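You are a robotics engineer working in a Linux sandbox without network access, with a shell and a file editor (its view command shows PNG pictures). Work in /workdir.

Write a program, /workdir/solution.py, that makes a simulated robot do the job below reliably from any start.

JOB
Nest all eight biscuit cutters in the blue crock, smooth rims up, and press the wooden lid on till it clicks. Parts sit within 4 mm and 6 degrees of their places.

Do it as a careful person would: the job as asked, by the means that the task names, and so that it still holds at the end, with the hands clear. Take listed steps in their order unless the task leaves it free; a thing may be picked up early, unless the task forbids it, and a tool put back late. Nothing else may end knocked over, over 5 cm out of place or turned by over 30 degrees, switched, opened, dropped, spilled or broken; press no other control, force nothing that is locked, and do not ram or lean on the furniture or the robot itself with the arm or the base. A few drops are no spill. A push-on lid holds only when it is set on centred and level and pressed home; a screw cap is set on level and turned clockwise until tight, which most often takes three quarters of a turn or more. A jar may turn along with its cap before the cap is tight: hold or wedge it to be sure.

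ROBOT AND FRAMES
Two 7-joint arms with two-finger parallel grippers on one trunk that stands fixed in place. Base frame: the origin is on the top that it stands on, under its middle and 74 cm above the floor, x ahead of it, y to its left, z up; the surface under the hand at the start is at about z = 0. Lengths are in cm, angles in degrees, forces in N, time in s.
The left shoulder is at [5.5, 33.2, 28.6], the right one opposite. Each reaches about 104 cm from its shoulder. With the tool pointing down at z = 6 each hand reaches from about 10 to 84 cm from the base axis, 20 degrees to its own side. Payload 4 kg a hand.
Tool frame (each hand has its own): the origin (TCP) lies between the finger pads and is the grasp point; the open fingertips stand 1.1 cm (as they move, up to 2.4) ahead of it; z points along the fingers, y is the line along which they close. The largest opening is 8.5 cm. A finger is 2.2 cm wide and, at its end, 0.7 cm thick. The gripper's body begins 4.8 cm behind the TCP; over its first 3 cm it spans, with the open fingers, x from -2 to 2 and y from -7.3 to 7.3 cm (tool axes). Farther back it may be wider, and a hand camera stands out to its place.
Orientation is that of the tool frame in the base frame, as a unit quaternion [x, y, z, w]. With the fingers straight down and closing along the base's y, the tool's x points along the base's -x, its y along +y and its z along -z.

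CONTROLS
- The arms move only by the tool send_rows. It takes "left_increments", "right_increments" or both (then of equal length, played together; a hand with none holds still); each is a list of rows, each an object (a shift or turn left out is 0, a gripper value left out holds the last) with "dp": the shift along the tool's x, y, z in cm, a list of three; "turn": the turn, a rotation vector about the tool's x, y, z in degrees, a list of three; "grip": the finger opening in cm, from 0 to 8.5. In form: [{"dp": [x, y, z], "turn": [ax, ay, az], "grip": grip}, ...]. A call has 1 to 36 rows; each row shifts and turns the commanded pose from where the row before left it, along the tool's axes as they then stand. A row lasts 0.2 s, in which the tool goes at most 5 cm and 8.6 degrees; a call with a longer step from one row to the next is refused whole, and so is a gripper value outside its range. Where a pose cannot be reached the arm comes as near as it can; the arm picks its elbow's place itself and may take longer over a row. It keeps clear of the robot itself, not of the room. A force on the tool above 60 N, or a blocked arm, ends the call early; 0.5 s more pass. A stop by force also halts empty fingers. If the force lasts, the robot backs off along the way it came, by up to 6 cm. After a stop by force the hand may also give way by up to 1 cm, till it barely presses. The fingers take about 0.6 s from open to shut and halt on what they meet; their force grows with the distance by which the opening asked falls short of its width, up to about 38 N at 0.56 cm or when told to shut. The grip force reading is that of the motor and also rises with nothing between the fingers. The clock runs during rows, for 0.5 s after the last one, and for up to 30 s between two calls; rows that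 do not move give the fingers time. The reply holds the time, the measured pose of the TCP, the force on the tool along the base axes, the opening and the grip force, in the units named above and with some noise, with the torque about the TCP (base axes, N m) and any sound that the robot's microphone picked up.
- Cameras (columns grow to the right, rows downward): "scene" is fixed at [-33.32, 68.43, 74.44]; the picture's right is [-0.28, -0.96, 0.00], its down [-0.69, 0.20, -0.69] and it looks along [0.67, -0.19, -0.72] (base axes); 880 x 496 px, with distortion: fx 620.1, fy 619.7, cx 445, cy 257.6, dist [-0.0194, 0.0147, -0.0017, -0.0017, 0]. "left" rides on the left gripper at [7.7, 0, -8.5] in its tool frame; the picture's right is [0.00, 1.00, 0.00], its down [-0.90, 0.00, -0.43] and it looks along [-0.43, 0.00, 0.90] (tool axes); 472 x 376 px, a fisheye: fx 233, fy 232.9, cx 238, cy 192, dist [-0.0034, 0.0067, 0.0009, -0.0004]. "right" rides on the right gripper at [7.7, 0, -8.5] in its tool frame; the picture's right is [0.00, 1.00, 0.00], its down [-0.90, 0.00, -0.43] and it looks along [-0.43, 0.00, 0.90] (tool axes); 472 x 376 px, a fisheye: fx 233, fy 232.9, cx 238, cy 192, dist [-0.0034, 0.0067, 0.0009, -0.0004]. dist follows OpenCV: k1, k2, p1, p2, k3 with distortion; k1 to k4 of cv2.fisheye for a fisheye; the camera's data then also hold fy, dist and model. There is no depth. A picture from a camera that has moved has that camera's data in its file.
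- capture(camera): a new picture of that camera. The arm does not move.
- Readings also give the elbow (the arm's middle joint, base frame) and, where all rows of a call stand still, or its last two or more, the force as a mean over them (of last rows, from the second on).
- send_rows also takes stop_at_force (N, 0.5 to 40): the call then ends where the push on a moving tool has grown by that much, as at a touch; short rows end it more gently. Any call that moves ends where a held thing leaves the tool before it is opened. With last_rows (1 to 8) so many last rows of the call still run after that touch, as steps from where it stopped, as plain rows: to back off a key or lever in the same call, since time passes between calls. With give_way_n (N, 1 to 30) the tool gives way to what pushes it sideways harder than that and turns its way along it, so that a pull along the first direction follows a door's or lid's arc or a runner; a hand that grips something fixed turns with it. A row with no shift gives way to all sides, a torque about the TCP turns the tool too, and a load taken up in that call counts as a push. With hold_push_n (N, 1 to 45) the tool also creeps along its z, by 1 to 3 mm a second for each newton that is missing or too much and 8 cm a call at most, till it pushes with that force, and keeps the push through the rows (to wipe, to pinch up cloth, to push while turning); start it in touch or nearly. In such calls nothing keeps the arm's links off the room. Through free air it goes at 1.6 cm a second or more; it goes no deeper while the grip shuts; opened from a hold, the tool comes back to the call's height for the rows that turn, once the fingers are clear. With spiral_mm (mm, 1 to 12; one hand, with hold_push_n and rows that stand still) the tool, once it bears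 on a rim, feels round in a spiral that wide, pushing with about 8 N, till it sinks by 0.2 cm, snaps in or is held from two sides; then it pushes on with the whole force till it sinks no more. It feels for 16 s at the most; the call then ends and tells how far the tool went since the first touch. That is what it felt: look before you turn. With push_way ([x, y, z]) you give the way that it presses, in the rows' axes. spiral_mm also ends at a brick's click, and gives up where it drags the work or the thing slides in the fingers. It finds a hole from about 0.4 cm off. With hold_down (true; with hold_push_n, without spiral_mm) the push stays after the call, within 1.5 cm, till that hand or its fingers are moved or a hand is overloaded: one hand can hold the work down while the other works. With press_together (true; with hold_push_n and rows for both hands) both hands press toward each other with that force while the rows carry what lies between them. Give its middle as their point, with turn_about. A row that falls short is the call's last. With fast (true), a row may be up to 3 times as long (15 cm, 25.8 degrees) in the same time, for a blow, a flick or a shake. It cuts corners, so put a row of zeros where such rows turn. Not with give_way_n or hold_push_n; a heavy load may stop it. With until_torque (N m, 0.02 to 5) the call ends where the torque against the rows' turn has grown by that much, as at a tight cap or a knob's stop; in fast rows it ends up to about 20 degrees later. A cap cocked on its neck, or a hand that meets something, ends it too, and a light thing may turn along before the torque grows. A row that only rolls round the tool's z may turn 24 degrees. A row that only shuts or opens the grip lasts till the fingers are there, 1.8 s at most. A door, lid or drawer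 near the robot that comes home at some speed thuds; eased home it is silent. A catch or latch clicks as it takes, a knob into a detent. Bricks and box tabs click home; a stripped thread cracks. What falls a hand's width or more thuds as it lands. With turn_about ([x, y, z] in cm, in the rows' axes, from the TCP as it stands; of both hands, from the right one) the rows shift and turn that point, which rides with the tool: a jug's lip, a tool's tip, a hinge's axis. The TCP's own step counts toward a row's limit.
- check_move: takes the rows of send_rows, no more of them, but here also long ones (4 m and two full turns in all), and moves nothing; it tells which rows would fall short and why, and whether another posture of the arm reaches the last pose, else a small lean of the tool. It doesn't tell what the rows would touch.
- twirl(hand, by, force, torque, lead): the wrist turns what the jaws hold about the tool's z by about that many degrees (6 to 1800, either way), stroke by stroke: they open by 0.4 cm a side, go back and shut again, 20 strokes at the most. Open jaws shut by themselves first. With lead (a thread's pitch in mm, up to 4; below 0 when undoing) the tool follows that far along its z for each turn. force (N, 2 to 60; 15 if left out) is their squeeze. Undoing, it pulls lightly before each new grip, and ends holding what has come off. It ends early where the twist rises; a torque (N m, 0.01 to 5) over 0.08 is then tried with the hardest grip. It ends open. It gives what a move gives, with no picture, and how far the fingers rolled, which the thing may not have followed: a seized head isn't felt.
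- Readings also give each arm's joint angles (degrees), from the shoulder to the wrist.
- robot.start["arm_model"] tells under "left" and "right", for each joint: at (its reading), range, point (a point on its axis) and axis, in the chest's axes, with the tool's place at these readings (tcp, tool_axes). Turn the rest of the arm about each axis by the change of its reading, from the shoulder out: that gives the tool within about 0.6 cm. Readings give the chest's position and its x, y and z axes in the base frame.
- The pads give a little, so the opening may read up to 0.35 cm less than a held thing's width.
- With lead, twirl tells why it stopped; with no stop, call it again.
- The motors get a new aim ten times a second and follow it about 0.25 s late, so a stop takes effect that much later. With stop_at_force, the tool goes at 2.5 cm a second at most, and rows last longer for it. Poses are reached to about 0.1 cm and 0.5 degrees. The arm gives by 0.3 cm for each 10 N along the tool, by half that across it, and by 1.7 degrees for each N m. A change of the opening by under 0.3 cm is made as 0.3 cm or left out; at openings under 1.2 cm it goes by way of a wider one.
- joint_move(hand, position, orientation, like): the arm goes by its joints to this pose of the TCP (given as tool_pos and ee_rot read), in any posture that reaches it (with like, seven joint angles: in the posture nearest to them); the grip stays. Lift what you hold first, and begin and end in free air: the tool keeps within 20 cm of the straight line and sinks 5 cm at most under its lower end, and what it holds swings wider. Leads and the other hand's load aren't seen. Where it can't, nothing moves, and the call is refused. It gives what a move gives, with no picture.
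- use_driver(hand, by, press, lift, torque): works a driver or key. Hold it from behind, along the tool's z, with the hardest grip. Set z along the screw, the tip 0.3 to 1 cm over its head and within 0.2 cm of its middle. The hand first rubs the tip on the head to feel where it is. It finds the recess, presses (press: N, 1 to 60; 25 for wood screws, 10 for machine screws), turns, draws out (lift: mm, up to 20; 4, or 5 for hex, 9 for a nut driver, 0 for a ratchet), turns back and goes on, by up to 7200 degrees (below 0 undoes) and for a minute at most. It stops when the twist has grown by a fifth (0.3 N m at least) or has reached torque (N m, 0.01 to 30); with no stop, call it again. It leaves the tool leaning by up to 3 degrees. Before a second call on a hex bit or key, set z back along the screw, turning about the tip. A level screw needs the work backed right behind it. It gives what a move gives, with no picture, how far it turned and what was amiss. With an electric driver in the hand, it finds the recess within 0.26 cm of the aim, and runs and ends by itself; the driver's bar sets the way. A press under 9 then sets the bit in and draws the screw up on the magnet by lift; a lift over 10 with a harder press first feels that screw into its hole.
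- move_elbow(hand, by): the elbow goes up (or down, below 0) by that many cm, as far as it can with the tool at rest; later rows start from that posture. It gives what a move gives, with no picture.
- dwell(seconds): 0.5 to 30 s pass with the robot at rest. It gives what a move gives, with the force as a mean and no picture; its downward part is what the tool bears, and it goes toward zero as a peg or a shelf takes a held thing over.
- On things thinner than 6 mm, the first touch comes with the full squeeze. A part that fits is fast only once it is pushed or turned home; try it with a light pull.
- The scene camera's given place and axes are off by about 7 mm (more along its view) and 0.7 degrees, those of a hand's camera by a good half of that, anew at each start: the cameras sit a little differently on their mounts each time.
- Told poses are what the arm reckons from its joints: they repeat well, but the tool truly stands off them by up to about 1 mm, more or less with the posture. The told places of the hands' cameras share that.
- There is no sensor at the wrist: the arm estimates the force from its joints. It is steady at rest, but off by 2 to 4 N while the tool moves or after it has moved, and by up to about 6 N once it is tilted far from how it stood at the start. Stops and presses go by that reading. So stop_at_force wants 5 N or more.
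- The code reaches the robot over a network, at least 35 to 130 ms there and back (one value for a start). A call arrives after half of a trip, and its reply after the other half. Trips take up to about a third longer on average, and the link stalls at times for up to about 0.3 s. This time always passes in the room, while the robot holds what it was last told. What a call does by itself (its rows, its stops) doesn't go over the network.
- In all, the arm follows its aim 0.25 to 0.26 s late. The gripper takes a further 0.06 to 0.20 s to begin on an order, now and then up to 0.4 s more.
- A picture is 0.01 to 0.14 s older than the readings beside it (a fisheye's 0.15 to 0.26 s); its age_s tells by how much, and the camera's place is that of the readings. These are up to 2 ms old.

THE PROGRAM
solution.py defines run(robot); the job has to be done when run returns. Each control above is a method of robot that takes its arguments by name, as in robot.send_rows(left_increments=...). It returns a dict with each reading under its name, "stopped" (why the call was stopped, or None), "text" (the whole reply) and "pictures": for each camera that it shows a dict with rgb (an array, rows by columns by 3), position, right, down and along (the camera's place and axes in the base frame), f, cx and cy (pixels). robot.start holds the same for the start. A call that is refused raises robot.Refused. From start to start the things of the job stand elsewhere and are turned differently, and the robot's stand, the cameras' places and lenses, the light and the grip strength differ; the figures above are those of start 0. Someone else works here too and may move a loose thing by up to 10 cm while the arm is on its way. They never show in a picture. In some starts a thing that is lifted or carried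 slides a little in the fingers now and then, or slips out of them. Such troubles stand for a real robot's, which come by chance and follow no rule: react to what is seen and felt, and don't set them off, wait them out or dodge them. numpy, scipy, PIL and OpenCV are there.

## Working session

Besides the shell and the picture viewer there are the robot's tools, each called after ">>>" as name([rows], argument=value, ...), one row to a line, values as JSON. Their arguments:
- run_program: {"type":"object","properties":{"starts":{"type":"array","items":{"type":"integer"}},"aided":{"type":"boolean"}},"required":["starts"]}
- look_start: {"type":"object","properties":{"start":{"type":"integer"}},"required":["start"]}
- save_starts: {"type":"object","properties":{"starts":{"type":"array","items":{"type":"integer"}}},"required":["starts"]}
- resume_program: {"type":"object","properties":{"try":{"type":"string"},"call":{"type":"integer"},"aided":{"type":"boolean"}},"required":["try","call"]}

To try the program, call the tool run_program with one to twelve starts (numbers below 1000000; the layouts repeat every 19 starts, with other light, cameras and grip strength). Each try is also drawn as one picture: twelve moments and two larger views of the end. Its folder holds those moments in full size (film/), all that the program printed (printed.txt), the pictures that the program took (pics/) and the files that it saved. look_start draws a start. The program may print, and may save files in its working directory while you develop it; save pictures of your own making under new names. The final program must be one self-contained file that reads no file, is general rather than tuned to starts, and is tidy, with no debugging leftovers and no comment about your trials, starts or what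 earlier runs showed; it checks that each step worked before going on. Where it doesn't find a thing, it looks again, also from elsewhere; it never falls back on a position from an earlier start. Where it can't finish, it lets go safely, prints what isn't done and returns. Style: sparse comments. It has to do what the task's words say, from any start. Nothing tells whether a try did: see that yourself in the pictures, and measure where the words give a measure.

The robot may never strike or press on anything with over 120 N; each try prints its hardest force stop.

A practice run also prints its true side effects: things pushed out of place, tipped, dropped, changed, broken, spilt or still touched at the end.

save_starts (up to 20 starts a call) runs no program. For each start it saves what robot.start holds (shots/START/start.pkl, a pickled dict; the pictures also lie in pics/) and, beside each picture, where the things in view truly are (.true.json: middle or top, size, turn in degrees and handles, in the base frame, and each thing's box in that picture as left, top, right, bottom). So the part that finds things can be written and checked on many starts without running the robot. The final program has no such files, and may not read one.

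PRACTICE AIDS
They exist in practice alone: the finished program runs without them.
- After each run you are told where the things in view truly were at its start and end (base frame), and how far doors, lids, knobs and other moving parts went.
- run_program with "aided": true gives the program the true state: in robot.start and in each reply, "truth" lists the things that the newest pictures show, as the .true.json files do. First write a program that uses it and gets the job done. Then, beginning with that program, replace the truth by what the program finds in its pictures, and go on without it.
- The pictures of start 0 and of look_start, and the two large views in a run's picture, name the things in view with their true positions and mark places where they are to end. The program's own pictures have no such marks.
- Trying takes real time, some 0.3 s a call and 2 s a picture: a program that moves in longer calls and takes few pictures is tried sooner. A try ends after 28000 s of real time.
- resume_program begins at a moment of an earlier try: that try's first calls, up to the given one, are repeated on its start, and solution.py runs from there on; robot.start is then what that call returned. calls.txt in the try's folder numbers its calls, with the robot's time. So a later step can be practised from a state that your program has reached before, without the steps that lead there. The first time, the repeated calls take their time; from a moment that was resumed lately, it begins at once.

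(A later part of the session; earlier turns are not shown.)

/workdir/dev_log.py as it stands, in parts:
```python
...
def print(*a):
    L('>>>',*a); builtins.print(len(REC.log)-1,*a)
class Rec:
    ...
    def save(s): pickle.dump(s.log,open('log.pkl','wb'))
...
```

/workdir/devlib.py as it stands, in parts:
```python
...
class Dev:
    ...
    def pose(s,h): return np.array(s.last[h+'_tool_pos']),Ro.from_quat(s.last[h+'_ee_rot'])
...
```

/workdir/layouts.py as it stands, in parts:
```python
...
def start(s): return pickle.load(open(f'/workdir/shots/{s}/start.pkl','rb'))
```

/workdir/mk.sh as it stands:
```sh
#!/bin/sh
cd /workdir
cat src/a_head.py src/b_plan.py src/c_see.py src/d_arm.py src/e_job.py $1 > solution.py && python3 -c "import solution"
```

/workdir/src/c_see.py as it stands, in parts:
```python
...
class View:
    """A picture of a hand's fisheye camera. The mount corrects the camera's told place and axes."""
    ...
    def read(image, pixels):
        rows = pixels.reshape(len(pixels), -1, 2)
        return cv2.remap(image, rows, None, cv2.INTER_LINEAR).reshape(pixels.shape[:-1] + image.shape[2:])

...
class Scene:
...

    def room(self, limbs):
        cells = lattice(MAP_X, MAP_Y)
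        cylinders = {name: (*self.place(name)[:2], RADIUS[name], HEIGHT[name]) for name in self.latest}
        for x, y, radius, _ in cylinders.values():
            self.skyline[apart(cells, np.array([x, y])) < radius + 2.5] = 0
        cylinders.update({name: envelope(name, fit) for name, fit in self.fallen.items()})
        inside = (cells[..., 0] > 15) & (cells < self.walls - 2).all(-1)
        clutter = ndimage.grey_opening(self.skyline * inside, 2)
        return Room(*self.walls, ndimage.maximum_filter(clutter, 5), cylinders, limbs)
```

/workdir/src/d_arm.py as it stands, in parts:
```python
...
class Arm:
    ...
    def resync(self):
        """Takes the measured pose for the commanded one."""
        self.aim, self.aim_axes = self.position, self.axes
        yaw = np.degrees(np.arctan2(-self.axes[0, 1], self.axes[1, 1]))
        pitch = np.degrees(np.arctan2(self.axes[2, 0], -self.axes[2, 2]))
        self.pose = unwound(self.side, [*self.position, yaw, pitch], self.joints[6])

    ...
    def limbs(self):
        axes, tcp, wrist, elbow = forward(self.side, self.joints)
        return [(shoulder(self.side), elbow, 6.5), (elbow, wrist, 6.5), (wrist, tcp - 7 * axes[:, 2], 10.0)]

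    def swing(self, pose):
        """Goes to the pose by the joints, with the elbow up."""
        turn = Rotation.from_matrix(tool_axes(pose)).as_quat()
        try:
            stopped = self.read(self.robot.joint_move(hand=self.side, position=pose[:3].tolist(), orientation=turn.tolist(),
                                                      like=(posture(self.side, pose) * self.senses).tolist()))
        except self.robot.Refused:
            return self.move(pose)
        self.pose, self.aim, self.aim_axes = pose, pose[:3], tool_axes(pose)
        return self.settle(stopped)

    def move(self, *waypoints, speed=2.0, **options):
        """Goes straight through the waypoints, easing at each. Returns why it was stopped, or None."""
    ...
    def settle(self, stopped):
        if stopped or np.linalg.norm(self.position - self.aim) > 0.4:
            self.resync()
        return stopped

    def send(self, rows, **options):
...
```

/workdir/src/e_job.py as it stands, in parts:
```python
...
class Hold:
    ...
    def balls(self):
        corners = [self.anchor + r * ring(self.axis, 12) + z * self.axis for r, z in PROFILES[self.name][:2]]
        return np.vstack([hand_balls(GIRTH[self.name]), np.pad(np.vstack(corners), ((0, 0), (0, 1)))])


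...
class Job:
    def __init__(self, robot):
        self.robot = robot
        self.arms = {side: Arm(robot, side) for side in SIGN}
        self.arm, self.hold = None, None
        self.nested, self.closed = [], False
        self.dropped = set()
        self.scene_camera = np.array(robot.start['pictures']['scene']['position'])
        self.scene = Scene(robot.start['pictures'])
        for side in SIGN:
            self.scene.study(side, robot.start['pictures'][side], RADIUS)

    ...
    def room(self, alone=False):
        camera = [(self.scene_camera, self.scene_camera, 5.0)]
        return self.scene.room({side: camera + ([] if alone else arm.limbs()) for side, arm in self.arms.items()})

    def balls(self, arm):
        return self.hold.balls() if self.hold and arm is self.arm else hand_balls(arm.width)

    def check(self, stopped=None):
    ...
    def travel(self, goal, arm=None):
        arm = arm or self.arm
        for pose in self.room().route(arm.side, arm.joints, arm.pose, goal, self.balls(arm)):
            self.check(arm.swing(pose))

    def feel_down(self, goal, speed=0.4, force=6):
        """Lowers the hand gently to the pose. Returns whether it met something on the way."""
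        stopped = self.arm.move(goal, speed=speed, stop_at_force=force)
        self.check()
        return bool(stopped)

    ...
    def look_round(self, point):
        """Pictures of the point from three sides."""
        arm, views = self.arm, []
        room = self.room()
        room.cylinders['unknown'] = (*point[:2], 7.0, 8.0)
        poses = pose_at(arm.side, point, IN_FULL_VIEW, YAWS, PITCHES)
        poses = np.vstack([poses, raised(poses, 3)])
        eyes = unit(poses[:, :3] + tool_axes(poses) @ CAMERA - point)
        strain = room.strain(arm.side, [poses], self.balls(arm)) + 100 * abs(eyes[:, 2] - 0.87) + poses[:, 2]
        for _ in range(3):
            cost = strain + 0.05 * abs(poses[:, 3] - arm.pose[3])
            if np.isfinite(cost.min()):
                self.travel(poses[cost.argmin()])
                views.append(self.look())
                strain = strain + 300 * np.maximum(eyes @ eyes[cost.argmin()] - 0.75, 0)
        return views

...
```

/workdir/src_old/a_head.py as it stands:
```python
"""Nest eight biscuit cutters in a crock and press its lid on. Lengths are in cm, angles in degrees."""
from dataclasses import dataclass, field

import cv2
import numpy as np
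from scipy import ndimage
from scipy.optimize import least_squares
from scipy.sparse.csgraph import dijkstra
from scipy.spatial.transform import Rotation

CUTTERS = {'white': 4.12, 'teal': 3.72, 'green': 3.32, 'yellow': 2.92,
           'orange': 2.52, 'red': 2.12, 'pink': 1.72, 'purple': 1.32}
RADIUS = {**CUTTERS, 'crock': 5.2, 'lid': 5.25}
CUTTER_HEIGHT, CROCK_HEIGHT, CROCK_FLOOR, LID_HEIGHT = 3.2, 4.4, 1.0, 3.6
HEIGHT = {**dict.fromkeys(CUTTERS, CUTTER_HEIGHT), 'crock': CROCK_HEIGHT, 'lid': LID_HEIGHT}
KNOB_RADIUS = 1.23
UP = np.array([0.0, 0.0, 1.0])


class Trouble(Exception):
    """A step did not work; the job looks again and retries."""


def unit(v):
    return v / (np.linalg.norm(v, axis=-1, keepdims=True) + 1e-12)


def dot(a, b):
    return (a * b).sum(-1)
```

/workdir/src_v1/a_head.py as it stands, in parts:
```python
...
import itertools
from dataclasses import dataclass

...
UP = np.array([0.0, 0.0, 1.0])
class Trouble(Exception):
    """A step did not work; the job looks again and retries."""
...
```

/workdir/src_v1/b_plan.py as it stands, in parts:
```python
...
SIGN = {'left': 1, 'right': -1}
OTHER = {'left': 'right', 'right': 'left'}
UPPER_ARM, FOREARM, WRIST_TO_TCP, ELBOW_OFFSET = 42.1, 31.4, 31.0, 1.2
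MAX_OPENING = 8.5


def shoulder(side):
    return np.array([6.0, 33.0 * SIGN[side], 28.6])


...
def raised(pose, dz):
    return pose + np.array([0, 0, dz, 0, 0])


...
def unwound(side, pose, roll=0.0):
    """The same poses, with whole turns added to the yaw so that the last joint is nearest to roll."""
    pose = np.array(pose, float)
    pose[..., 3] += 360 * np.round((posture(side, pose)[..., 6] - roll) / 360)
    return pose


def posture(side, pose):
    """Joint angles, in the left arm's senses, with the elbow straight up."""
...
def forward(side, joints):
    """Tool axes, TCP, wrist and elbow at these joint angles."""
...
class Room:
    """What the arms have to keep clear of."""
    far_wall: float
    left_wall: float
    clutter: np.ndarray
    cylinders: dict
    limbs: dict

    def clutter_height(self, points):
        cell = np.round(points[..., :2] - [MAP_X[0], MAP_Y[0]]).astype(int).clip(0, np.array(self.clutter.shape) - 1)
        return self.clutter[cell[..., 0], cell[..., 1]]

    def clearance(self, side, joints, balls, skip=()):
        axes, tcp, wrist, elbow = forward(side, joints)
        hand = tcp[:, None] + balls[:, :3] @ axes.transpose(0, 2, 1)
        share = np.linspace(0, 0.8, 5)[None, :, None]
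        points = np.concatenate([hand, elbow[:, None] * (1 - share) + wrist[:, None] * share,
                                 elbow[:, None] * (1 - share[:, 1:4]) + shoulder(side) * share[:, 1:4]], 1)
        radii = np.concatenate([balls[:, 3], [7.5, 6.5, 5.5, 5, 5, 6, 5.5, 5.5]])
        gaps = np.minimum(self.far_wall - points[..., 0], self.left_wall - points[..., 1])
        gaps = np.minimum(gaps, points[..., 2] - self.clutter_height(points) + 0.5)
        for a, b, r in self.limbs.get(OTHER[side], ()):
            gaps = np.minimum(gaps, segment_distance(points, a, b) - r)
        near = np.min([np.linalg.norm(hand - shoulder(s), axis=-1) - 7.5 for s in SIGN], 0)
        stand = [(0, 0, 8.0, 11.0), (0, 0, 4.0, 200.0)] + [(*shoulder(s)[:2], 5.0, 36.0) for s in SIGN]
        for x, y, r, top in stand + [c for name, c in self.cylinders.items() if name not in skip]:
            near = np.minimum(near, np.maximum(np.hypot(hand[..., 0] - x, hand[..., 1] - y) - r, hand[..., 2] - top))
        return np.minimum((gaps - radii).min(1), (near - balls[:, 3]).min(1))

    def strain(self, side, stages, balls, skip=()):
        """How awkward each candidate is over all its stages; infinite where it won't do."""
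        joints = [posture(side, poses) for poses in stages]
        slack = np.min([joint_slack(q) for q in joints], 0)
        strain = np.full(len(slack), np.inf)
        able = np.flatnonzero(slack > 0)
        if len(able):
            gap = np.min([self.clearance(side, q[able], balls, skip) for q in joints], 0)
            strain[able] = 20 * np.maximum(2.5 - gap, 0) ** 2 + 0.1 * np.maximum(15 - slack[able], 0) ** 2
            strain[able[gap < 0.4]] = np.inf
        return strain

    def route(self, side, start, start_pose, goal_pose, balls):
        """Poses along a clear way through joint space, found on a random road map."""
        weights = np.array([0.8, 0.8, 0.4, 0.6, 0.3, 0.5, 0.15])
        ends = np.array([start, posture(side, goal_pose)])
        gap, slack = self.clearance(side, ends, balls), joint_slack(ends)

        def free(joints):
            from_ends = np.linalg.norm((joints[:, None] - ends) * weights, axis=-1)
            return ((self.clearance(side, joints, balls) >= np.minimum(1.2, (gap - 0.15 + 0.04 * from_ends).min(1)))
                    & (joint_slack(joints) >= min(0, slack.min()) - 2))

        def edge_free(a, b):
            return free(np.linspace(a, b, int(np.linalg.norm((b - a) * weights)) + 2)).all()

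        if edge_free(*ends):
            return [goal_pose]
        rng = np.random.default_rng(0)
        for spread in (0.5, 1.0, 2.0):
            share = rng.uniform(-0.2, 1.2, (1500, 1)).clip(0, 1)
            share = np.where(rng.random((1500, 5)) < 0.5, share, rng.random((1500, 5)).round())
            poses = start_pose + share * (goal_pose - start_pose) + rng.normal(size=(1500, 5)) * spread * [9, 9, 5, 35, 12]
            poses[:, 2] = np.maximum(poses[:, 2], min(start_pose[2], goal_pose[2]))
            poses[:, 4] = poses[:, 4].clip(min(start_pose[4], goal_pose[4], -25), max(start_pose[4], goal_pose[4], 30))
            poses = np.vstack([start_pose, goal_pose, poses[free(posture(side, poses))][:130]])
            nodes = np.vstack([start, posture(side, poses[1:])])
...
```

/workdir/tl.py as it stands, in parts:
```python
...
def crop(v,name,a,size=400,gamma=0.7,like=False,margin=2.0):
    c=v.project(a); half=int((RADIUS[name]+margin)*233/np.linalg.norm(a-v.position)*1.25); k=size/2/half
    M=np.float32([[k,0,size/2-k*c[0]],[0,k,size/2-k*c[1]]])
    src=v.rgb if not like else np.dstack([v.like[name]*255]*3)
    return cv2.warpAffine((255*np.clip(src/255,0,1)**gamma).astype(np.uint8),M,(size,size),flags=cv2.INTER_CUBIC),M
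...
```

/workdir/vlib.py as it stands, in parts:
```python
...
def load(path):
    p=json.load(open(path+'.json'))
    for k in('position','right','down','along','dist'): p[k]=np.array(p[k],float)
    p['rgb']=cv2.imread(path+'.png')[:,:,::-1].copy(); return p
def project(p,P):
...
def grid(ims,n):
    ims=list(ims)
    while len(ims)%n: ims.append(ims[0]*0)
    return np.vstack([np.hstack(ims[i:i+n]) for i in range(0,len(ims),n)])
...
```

View /workdir/runs/012_start7/film.png

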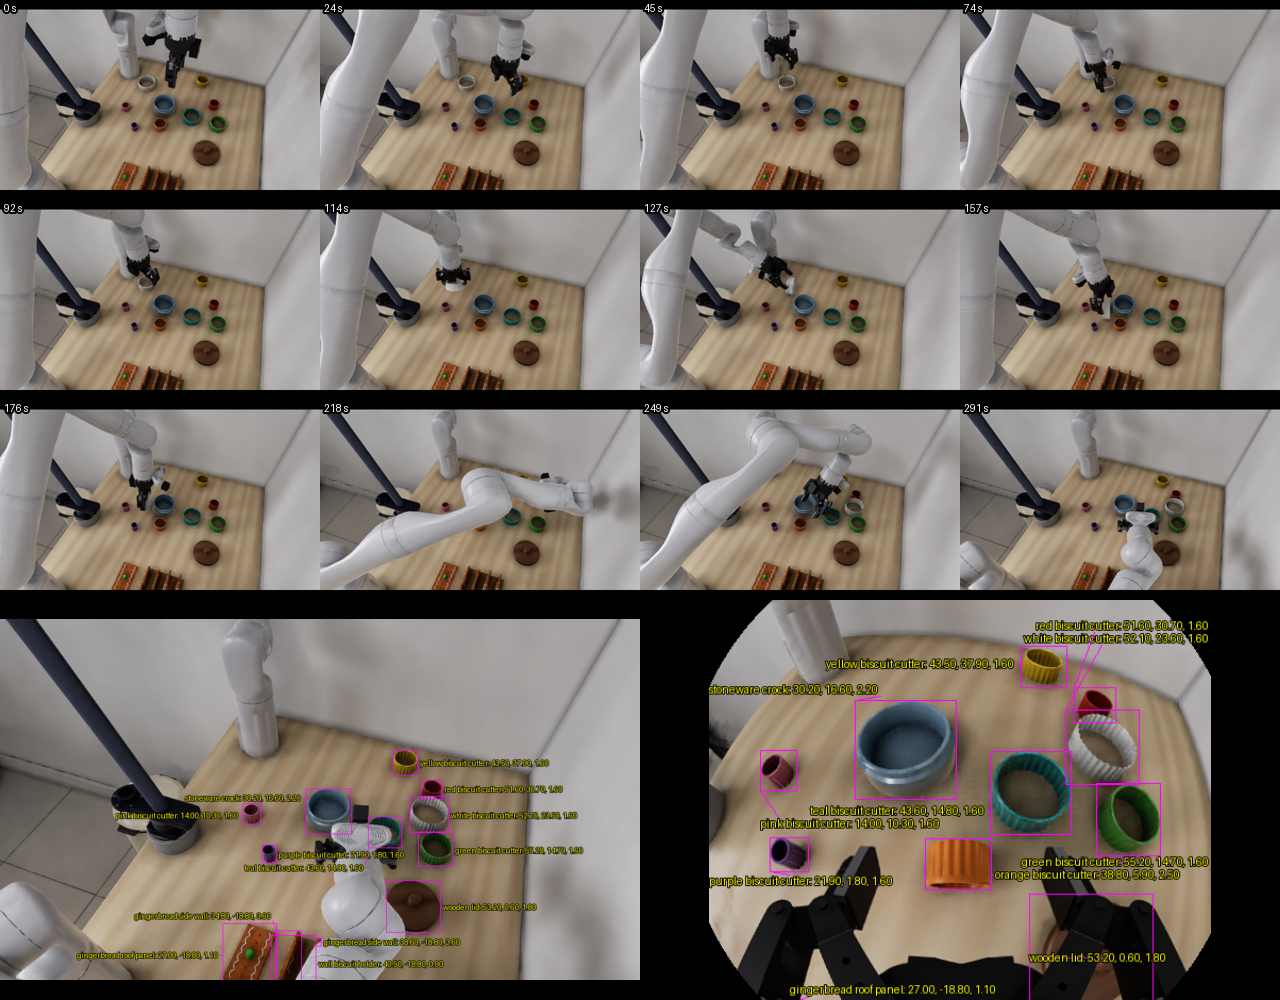

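```bash
cd /workdir && cat > t20.py <<'E'
from tl import *
for run,i in(('012_start3',23),('012_start3',59),('012_start7',27),('012_start7',108)):
    log=pickle.load(open(f'runs/{run}/log.pkl','rb')); n,k,r=log[i]
    j=i-1
    while 'right_tool_pos' not in log[j][2]: j-=1
    b=log[j][2]; p=np.array(b['right_tool_pos']); R=Rotation.from_quat(b['right_ee_rot']).as_matrix(); q0=np.array(b['right_joint angles'])*[-1,1,-1,1,-1,1,-1]
    for row in k['right_increments']:
        p=p+R@row['dp']; R=R@Rotation.from_rotvec(row['turn'],degrees=True).as_matrix()
    yaw=np.degrees(np.arctan2(-R[0,1],R[1,1])); pitch=np.degrees(np.arctan2(R[2,0],-R[2,2]))
    g=unwound('right',[*p,yaw,pitch],-r['right_joint angles'][6] if i!=59 else 0); q1=posture('right',g)
    print(run,i,len(k['right_increments']),'goal',g,'\n',q0,q1); ax,tcp,w,e=forward('right',np.linspace(q0,q1,9)); print(tcp.T); print('wrist',w[-1],'elbow',e[-1]); print(r['text'].split('\n')[-2:])
E
python3 t20.py; grep -n "REFUSED\|refused" runs/0*/printed.txt | head -20; grep -n "joint_move" runs/012_start3/calls.txt | head -12 | cut -c1-300
```

```text
012_start3 23 11 goal [ 11.83  18.81   9.9  202.52  49.91] 
 [-83.4  41.7  -0.8  86.3 -18.6  54.8 106. ] [-110.62   46.74    0.    104.74  -69.55   54.69  144.22]
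[[20.7  20.09 19.51 18.85 18.04 17.   15.65 13.94 11.83]
 [17.6  16.71 16.17 15.96 16.08 16.49 17.13 17.94 18.81]
 [10.87 10.19  9.77  9.55  9.49  9.55  9.66  9.79  9.9 ]]
wrist [-10.08   9.73  29.86] elbow [-5.92 -4.73 57.45]
['chest position: [-0.0, -0.0, 28.58]', 'chest axes: [[1.0, 0.0, 0.0], [0.0, 1.0, 0.0], [0.0, 0.0, 1.0]]']
012_start3 59 35 goal [ 22.1   15.23   9.2  172.49  39.87] 
 [-98.4  52.4   1.8  91.3 -48.5  71.5 -34.2] [-94.06  47.27   0.    93.08 -46.85  59.41 133.44]
[[20.29 20.52 20.75 20.97 21.2  21.42 21.64 21.87 22.1 ]
 [12.07 12.44 12.82 13.2  13.59 13.99 14.4  14.81 15.23]
 [ 8.96  8.92  8.89  8.89  8.91  8.95  9.01  9.09  9.2 ]]
wrist [ 2.39 17.83 32.99] elbow [ 2.61 -2.24 57.17]
['chest position: [-0.0, -0.0, 28.58]', 'chest axes: [[1.0, 0.0, 0.0], [0.0, 1.0, 0.0], [0.0, 0.0, 1.0]]']
012_start7 27 10 goal [  9.5   21.31   6.93 217.43  49.87] 
 [-82.5  44.5  -0.7  85.7 -12.1  46.3  74.8] [-111.     48.84    0.    110.56  -88.09   47.2   152.62]
[[18.58 18.47 18.43 18.25 17.74 16.72 15.05 12.66  9.5 ]
 [21.48 19.58 18.33 17.75 17.79 18.35 19.26 20.33 21.31]
 [ 7.85  6.8   6.26  6.1   6.21  6.45  6.73  6.91  6.93]]
wrist [-9.32  6.91 26.91] elbow [-6.48 -3.84 56.31]
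['chest position: [-0.0, 0.01, 28.58]', 'chest axes: [[1.0, 0.0, 0.0], [0.0, 1.0, 0.0], [0.0, 0.0, 1.0]]']
012_start7 108 34 goal [ 39.56   4.04   9.27 284.92  50.13] 
 [-29.5  40.5   0.6 111.7  60.8  47.   39.3] [ -19.49   45.47    0.    111.88   76.01   52.04 -150.86]
[[32.5  33.24 34.02 34.84 35.7  36.61 37.55 38.54 39.56]
 [ 5.27  5.2   5.12  5.01  4.88  4.72  4.53  4.3   4.04]
 [ 9.1   9.11  9.12  9.14  9.16  9.19  9.22  9.24  9.27]]
wrist [ 45.69 -18.95  29.15] elbow [ 33.89 -21.86  58.12]
['chest position: [-0.0, 0.01, 28.58]', 'chest axes: [[1.0, 0.0, 0.0], [0.0, 1.0, 0.0], [0.0, 0.0, 1.0]]']
runs/012_start3/printed.txt:1:22 REFUSED joint_move study_round/look_round/travel/swing it found no way there; nothing moved
runs/012_start3/printed.txt:6:58 REFUSED joint_move set_down/travel/swing it found no way there; nothing moved
runs/012_start7/printed.txt:1:26 REFUSED joint_move study_round/look_round/travel/swing it found no way there; nothing moved
runs/012_start7/printed.txt:10:107 REFUSED joint_move set_down/travel/swing it found no way there; nothing moved
2:2 11.6 s joint_move
3:3 13.1 s joint_move
5:5 16.0 s joint_move
8:8 24.3 s joint_move
11:11 32.7 s joint_move
16:16 39.9 s joint_move
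19:19 43.3 s joint_move
22:22 47.3 s joint_move
26:26 59.9 s joint_move
27:27 63.3 s joint_move
31:31 73.0 s joint_move
39:39 87.8 s joint_move
```

```bash
cd /workdir && cat > dev_ref.py <<'E'

np.set_printoptions(precision=1,suppress=True,linewidth=220)
def run(robot):
    a=Arm(robot,'right'); home=a.pose.copy(); q0=a.joints.copy(); print(home,q0)
    goal=np.array([39.56,4.04,9.27,284.92,50.13]); q1=posture('right',goal)
    def jm(q,tag):
        ax,p,_,_=forward('right',q)
        try:
            r=robot.joint_move(hand='right',position=p.tolist(),orientation=Rotation.from_matrix(ax).as_quat().tolist(),like=(q*a.senses).tolist()); a.read(r); print(tag,'ok',r['clock'],a.position,a.joints,r['stopped']); return True
        except robot.Refused as e:
            print(tag,'REF',p,q,e); return False
    for s in(1,0.9,0.75,0.5,0.25):
        if jm(q0+s*(q1-q0),s): break
    for s in(0.6,0.7,0.8,0.9,1): jm(q0+s*(q1-q0),s)
    jm(q0,'back')
    for dz in(2,4,8):
        if jm(posture('right',raised(goal,dz)),dz): break
    print(robot.start.get('arm_model',{}).get('right'))
E
./mk.sh dev_ref.py
```

```text
(no output)
```

>>> resume_program(try="012_start7", call=107, aided=true)

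```text
start 7: the program ran to its end; ended at 284 s after 10 calls; force stops 0; side effects: cutter orange is still touched; picture: runs/013_start7/film.png
truly, at the start (base frame, cm): stoneware crock middle [30.2, 16.6, 2.2], turned 176.0 degrees; white biscuit cutter middle [17.6, 27.1, 1.6], turned -116.0 degrees; teal biscuit cutter middle [43.6, 14.8, 1.6], turned -48.0 degrees; green biscuit cutter middle [55.2, 14.7, 1.6], turned -114.0 degrees; yellow biscuit cutter middle [43.5, 37.9, 1.6], turned 169.0 degrees; orange biscuit cutter middle [31.9, 6.4, 1.6], turned -91.0 degrees; red biscuit cutter middle [51.7, 24.7, 1.6], turned -104.0 degrees; pink biscuit cutter middle [14.0, 10.3, 1.6], turned -121.0 degrees; purple biscuit cutter middle [21.9, 1.8, 1.6], turned 37.0 degrees; wooden lid middle [53.2, 0.6, 1.8], turned -155.0 degrees; gingerbread door gable middle [42.4, -18.8, 5.2], turned -90.0 degrees; gingerbread side wall middle [38.6, -18.8, 3.6], turned -90.0 degrees; gingerbread side wall middle [34.8, -18.8, 3.6], turned -90.0 degrees; gingerbread back gable middle [46.2, -18.8, 5.2], turned -90.0 degrees; wall biscuit holder middle [40.5, -18.8, 0.9], turned -90.0 degrees; gingerbread roof panel middle [27.0, -18.8, 1.1], turned 0.0 degrees
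truly, at the end (base frame, cm): stoneware crock middle [30.2, 16.6, 2.2], turned 176.0 degrees; white biscuit cutter middle [21.9, 20.4, 4.1], turned -72.0 degrees; teal biscuit cutter middle [43.6, 14.8, 1.6], turned -48.0 degrees; green biscuit cutter middle [55.2, 14.7, 1.6], turned -114.0 degrees; yellow biscuit cutter middle [43.5, 37.9, 1.6], turned 169.0 degrees; orange biscuit cutter middle [39.1, 5.9, 10.1], turned 15.0 degrees; red biscuit cutter middle [51.7, 24.7, 1.6], turned -104.0 degrees; pink biscuit cutter middle [14.0, 10.3, 1.6], turned -121.0 degrees; purple biscuit cutter middle [21.9, 1.8, 1.6], turned 37.0 degrees; wooden lid middle [53.2, 0.6, 1.8], turned -155.0 degrees; gingerbread door gable middle [42.4, -18.8, 5.2], turned -90.0 degrees; gingerbread side wall middle [38.6, -18.8, 3.6], turned -90.0 degrees; gingerbread side wall middle [34.8, -18.8, 3.6], turned -90.0 degrees; gingerbread back gable middle [46.2, -18.8, 5.2], turned -90.0 degrees; wall biscuit holder middle [40.5, -18.8, 0.9], turned -90.0 degrees; gingerbread roof panel middle [27.0, -18.8, 1.1], turned 0.0 degrees
[ 32.5   5.3   9.1 119.9 -40. ] [-29.   40.6   1.3 111.5  60.1  46.8  40.2]
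1 REF [39.6  4.   9.3] [ -19.5   45.5    0.   111.9   76.    52.  -150.9] it found no way there; nothing moved
0.9 REF [38.7  4.3  9.2] [ -20.4   45.     0.1  111.9   74.4   51.5 -131.8] it found no way there; nothing moved
0.75 ok 273.2 [37.5  4.5  9.2] [ -20.1   44.3    2.7  111.9   71.    49.2 -102.3] None
0.6 ok 275.4 [36.4  4.7  9.2] [-23.9  43.6  -0.6 111.7  70.1  50.8 -75.1] None
0.7 ok 277.2 [37.2  4.6  9.2] [-21.   44.1   2.2 111.5  70.2  49.5 -92.5] None
0.8 ok 278.9 [37.9  4.5  9.2] [ -21.2   44.5    0.4  111.7   72.5   50.9 -112.5] None
0.9 ok 280.7 [38.8  4.3  9.2] [ -18.3   45.2    3.1  111.6   73.    49.8 -130.7] None
1 ok 282.4 [39.6  4.   9.2] [ -17.9   45.5    2.1  111.8   74.8   50.7 -150. ] None
back REF [32.5  5.3  9.1] [-29.   40.6   1.3 111.5  60.1  46.8  40.2] it found no way there; nothing moved
2 ok 283.5 [39.6  4.  11.2] [ -18.2   42.8    1.8  111.6   72.8   51.6 -146.5] None
{'at': [53.15, 24.44, 5.35, 67.33, -2.16, 88.3, 131.79], 'range': [[-175.0, 175.0], [-126.0, 126.0], [-175.0, 175.0], [2.0, 145.0], [-175.0, 175.0], [-117.0, 117.0], [-175.0, 175.0]], 'point': [[6.0, -33.0, -12.83], [6.43, -33.32, 0.0], [12.16, -26.74, 19.16], [16.91, -19.35, 38.28], [30.32, -3.4, 37.65], [37.36, 4.51, 37.34], [37.36, 4.52, 20.59]], 'axis': [[0.0, 0.0, 1.0], [-0.8002, 0.5998, 0.0], [-0.2481, -0.3311, -0.9104], [-0.7457, 0.6651, -0.0386], [-0.6662, -0.7452, 0.0293], [-0.7455, 0.6665, -0.0009], [-0.0009, 0.0003, 1.0]], 'slides': [False, False, False, False, False, False, False], 'tcp': [37.37, 4.51, 6.39], 'tool_axes': [[-1.0, 0.0001, -0.0009], [0.0001, 1.0, -0.0003], [0.0009, -0.0003, -1.0]]}
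```

```bash
cd /workdir && cat > t21.py <<'E'
from tl import *
import glob
ims=[]
for f in sys.argv[1:]:
  for d in pickle.load(open(f'runs/{f}/data.pkl','rb')):
    if d['tag']=='upright' and d['name']!='purple' or len(d['pics'])<3: continue
    for p in d['pics']:
        v=View(p,d['mount'],d['gain']); c=np.array(d['truth']['centre'])
        ims+= [crop(v,d['name'],c,size=220,margin=1.5)[0]]
    for p in d['pics']:
        v=View(p,d['mount'],d['gain']); ims+= [crop(v,d['name'],c,size=220,margin=1.5,like=True,gamma=1)[0]]
save('/tmp/a.png',grid(ims,6))
E
python3 t21.py 012_start3 012_start7
```

```text
(no output)
```

View /tmp/a.png

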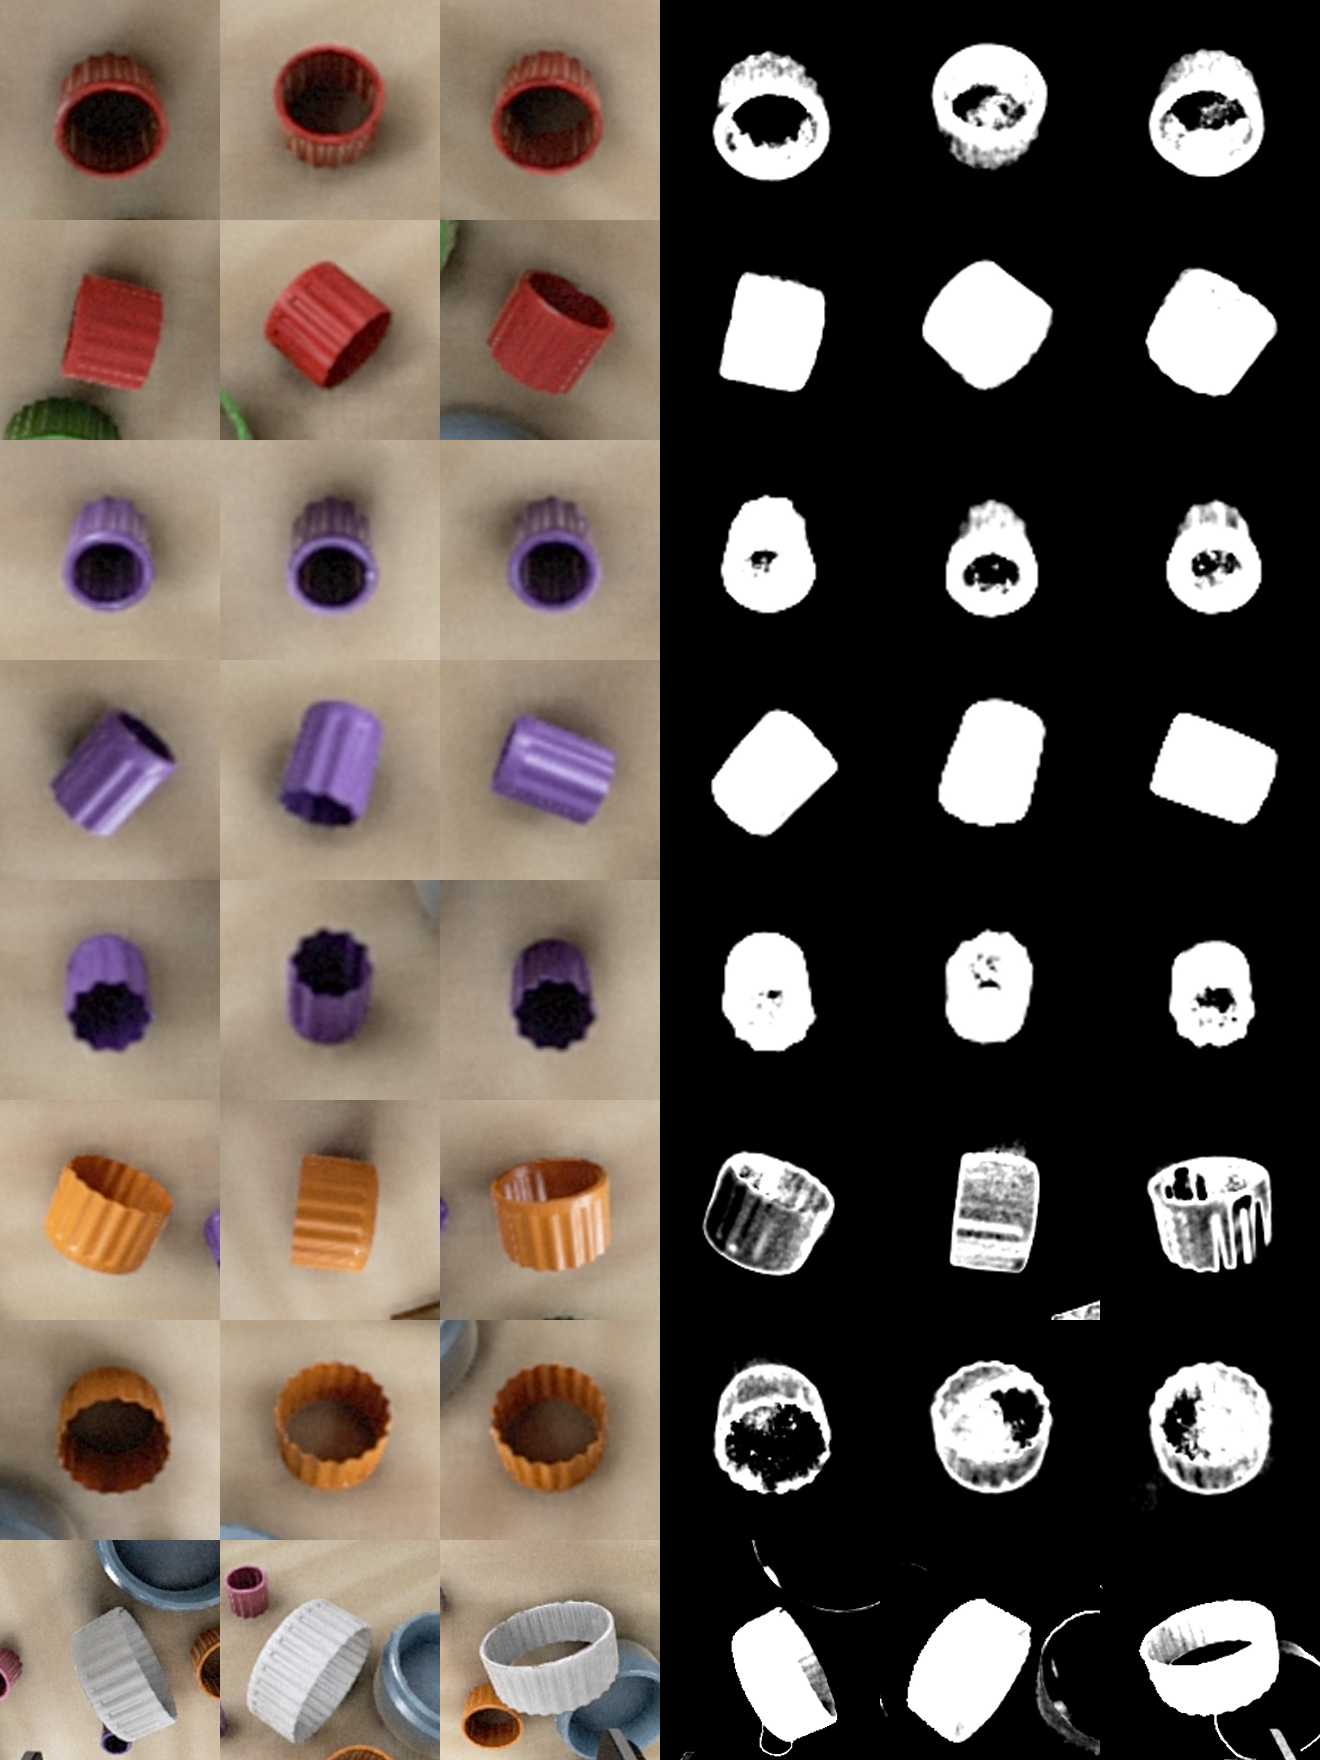

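```bash
cd /workdir && python3 - <<'E'
p='src/b_plan.py'; s=open(p).read()
s=s.replace("""        for a, b, r in self.limbs.get(OTHER[side], ()):
""","""        for a, b, r in [POLE, *self.limbs.get(OTHER[side], ())]:
""")
s=s.replace("stand = [(0, 0, 8.0, 11.0), (0, 0, 4.0, 200.0)] +","stand = [(0, 0, 8.0, 11.0)] +")
s=s.replace("MAX_OPENING = 8.5\n","MAX_OPENING = 8.5\nPOLE = (0 * UP, 200 * UP, 4.0)\n")
s=s.replace("    limbs: dict\n","    limbs: dict\n    refused: list\n")
s=s.replace("""        strain = np.full(len(slack), np.inf)
""","""        for q, goal in itertools.product(joints, self.refused):
            slack[abs(q - goal).max(1) < 10] = 0
        strain = np.full(len(slack), np.inf)
""")
s=s.replace('''    def route(self, side, start, start_pose, goal_pose, balls):
        """Poses along a clear way through joint space, found on a random road map."""''','''    def route(self, side, start, start_pose, goal_pose, balls, stride):
        """Poses along a clear way through joint space, found on a random road map. No leg turns a joint beyond stride."""''')
s=s.replace("""            return free(np.linspace(a, b, int(np.linalg.norm((b - a) * weights)) + 2)).all()""","""            return abs(b - a).max() < stride and free(np.linspace(a, b, int(np.linalg.norm((b - a) * weights)) + 2)).all()""")
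s=s.replace("default_rng(0)","default_rng(stride)")
open(p,'w').write(s)
p='src/c_see.py'; s=open(p).read()
s=s.replace("def room(self, limbs):","def room(self, limbs, refused):").replace("cylinders, limbs)","cylinders, limbs, refused)")
open(p,'w').write(s)
p='src/d_arm.py'; s=open(p).read()
s=s.replace('''        try:
            stopped = self.read(self.robot.joint_move(hand=self.side, position=pose[:3].tolist(), orientation=turn.tolist(),
                                                      like=(posture(self.side, pose) * self.senses).tolist()))
        except self.robot.Refused:
            return self.move(pose)
''','''        stopped = self.read(self.robot.joint_move(hand=self.side, position=pose[:3].tolist(), orientation=turn.tolist(),
                                                  like=(posture(self.side, pose) * self.senses).tolist()))
''')
s=s.replace('''        if stopped or np.linalg.norm(self.position - self.aim) > 0.4:
            self.resync()
        return stopped
''','''        if not stopped and np.linalg.norm(self.position - self.aim) > 0.7:
            stopped = f'the {self.side} arm fell short'
        if stopped:
            self.resync()
        return stopped
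''')
open(p,'w').write(s)
p='src/e_job.py'; s=open(p).read()
s=s.replace('''        for pose in self.room().route(arm.side, arm.joints, arm.pose, goal, self.balls(arm)):
            self.check(arm.swing(pose))
''','''        for stride in (330, 120, 80):
            with suppress(self.robot.Refused):
                for pose in self.room().route(arm.side, arm.joints, arm.pose, goal, self.balls(arm), stride):
                    self.check(arm.swing(pose))
                return
        self.refused.append(posture(arm.side, goal))
        raise Trouble(f'the {arm.side} arm refuses to go there')
''')
s=s.replace("        self.dropped = set()\n","        self.dropped, self.refused = set(), []\n")
s=s.replace("""        return self.scene.room({side: camera + ([] if alone else arm.limbs()) for side, arm in self.arms.items()})""","""        limbs = {side: camera + ([] if alone else arm.limbs()) for side, arm in self.arms.items()}
        return self.scene.room(limbs, self.refused)""")
s=s.replace("+ 100 * abs(eyes[:, 2] - 0.87) + poses[:, 2]","+ 100 * abs(eyes[:, 2] - 0.87) + 2 * poses[:, 2] + 0.5 * abs(poses[:, 4])")
s=s.replace('''        stopped = self.arm.move(goal, speed=speed, stop_at_force=force)
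        self.check()
        return bool(stopped)''','''        stopped = self.arm.move(goal, speed=speed, stop_at_force=force)
        self.check(None if stopped and 'force' in stopped else stopped)
        return bool(stopped)''')
open(p,'w').write(s)
p='src/a_head.py'; s=open(p).read()
s=s.replace("from dataclasses","from contextlib import suppress\nfrom dataclasses")
open(p,'w').write(s)
E
python3 - <<'E'
import pickle,glob,numpy as np,collections
from scipy.spatial.transform import Rotation
mx=collections.defaultdict(float); S=collections.Counter()
for f in glob.glob('/workdir/runs/00[89]*/log.pkl'):
    for n,k,r in pickle.load(open(f,'rb')):
        if n.startswith('joint_move') and not r['stopped']:
            e=np.linalg.norm(np.array(r[k['hand']+'_tool_pos'])-k['position']); mx[f]=max(mx[f],e)
        if r.get('stopped'): S[r['stopped'].split(':',1)[-1][:150]]+=1
print(np.round(sorted(mx.values()),2)); print(S)
E
cat > t22.py <<'E'
from tl import *
import glob
m=[]
for f in glob.glob('runs/00[789]*/log.pkl'):
    lo=99
    for n,k,r in pickle.load(open(f,'rb')):
        for s in SIGN:
            if s+'_tool_pos' in r:
                q=np.array(r[s+'_joint angles'])*np.array([SIGN[s],1]*3+[SIGN[s]]); ax,t,w,e=forward(s,q)
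                sh=np.linspace(0,0.8,5)[:,None]; P=np.vstack([e*(1-sh)+w*sh,e*(1-sh[1:4])+shoulder(s)*sh[1:4],w]); lo=min(lo,(np.hypot(P[:,0],P[:,1])-[7.5, 6.5, 5.5, 5, 5, 6, 5.5, 5.5,6]).min()-4)
    m.append(lo)
print(np.sort(m))
E
python3 t22.py
```

```text
[0.07 0.07 0.08 0.08 0.08 0.09 0.09 0.09 0.1  0.1  0.1  0.11 0.11 0.11
 0.12 0.12 0.14 0.15]
Counter({" the force on the tool changed by as much as was asked; the commanded pose now lies on the row's line, as far along as the tool got": 16, ' the held thing left the tool; the commanded pose is now the measured one': 1})
[-6.64 -3.83 -3.31 -0.42 -0.27  0.3   0.47  0.69  0.69  0.94  1.04  1.38  1.49  1.53  1.73  1.92  2.88 14.82 14.85 14.96]
```

```bash
cd /workdir && cat > t22.py <<'E'
from tl import *
import glob
for f in sorted(glob.glob('runs/00[789]*/log.pkl')):
    lo=(99,)
    for i,(n,k,r) in enumerate(pickle.load(open(f,'rb'))):
        for s in SIGN:
            if s+'_tool_pos' in r:
                q=np.array(r[s+'_joint angles'])*np.array([SIGN[s],1]*3+[SIGN[s]]); ax,t,w,e=forward(s,q)
                sh=np.linspace(0,0.8,5)[:,None]; P=np.vstack([e*(1-sh)+w*sh,e*(1-sh[1:4])+shoulder(s)*sh[1:4],w]); g=(np.hypot(P[:,0],P[:,1])-[7.5, 6.5, 5.5, 5, 5, 6, 5.5, 5.5,6])-4
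                if g.min()<lo[0]: lo=(round(g.min(),1),i,n,s,g.argmin(),P[g.argmin()],e,t)
    if lo[0]<2: print(f[5:16],*lo)
E
python3 t22.py
```

```text
007_start24 0.9 192 send_rows:pick/move right 0 [12.42 -0.62 54.75] [12.42 -0.62 54.75] [19.13 31.68  9.87]
008_start27 -6.6 199 send_rows:set_down/let_go/grip right 0 [ 4.86  0.09 54.63] [ 4.86  0.09 54.63] [26.54 26.45  4.44]
008_start29 1.5 60 dwell:nest/line_up/look right 0 [12.96 -0.82 54.87] [12.96 -0.82 54.87] [20.81 35.32  9.98]
008_start32 0.3 29 dwell:nest/line_up/look right 0 [11.72 -1.38 55.83] [11.72 -1.38 55.83] [28.43 34.6   9.75]
008_start34 1.9 110 joint_move:pick/search/look_over/travel/swing right 1 [11.72 -4.11 60.95] [10.15 -9.67 63.42] [18.16 18.09 20.05]
009_start29 1.0 140 joint_move:nest/line_up/travel/swing right 0 [12.52  0.58 53.17] [12.52  0.58 53.17] [19.89 28.61 10.14]
009_start41 0.7 154 joint_move:pick/travel/swing right 1 [10.38 -4.17 57.98] [ 9.31 -8.33 62.57] [14.7  12.56  8.62]
009_start42 -0.3 219 send_rows:pick/move right 0 [10.25 -4.58 59.39] [10.25 -4.58 59.39] [14.58 14.85  4.11]
009_start44 1.4 38 send_rows:nest/move right 0 [12.11 -4.38 58.88] [12.11 -4.38 58.88] [30.92 19.92  9.8 ]
009_start45 0.5 124 dwell:nest/look right 1 [ 9.06 -6.22 59.  ] [  8.09 -10.07  63.87] [22.66 13.25 10.37]
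009_start47 -0.4 44 joint_move:pick/travel/swing right 1 [ 9.73 -2.65 57.23] [ 8.81 -7.03 61.64] [13.49 14.87  8.59]
009_start49 0.7 70 joint_move:pick/travel/swing right 1 [ 9.94 -5.15 58.51] [ 8.86 -9.17 63.21] [14.31 10.99  8.68]
009_start50 -3.3 1 send_rows:pick/use/grip left 0 [-0.05  8.19 62.09] [-0.05  8.19 62.09] [22.38 30.15 30.17]
009_start52 1.5 38 send_rows:nest/move right 0 [ 9.9  -8.47 62.62] [ 9.9  -8.47 62.62] [26.12 14.99  9.65]
009_start54 1.7 154 joint_move:pick/travel/swing right 2 [10.08 -4.95 54.91] [  8.43 -12.12  65.1 ] [12.59  5.81  8.63]
009_start55 -3.8 102 dwell:pick/look right 1 [ 6.   -2.95 56.95] [ 5.53 -7.   61.73] [11.22 17.47  7.3 ]
```

View /workdir/start0/pics/000_scene.png

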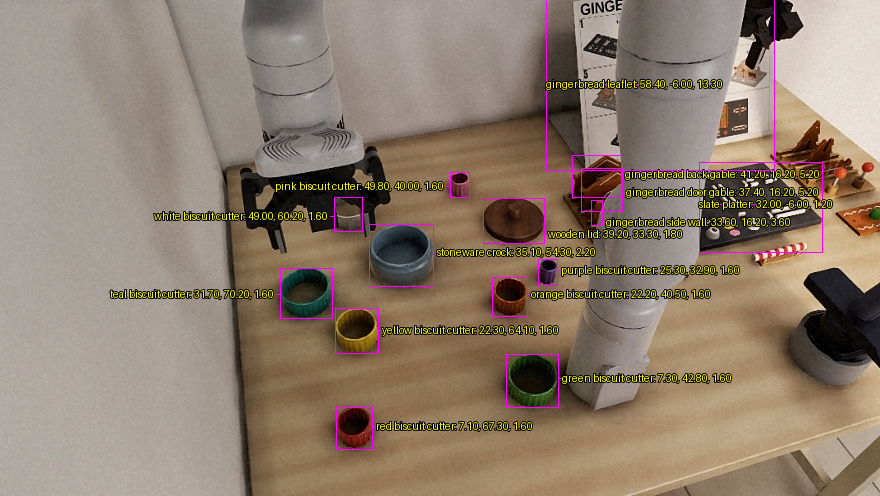

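```bash
cd /workdir && ls shots/7 shots/7/pics && python3 - <<'E'
from vlib import *
ims=[]
for s in (7,3,2,13):
    p=load(f'shots/{s}/pics/000_scene'); im=p['rgb'].copy()
    for x in range(-50,11,10):
        q=project(p,np.array([[x,0,z] for z in range(0,71,2)])); cv2.polylines(im,[q.astype(np.int32)],False,(255,255,0) if x==0 else (0,255,0),1)
    for z in range(0,71,10):
        q=project(p,np.array([[x,0,z] for x in range(-30,11,2)])); cv2.polylines(im,[q.astype(np.int32)],False,(255,0,0),1)
    print(s,p['position']); ims.append(im)
save('/tmp/a.png',grid(ims,2))
E
```

```text
shots/7:
pics
start.pkl

shots/7/pics:
000_left.json
000_left.png
000_left.true.json
000_right.json
000_right.png
000_right.true.json
000_scene.json
000_scene.png
000_scene.true.json
7 [ 47.64 -38.99  78.22]
3 [ 43.03 -70.98 102.58]
2 [ 52.28 -71.27  76.76]
13 [59.34 -9.89 80.23]
```

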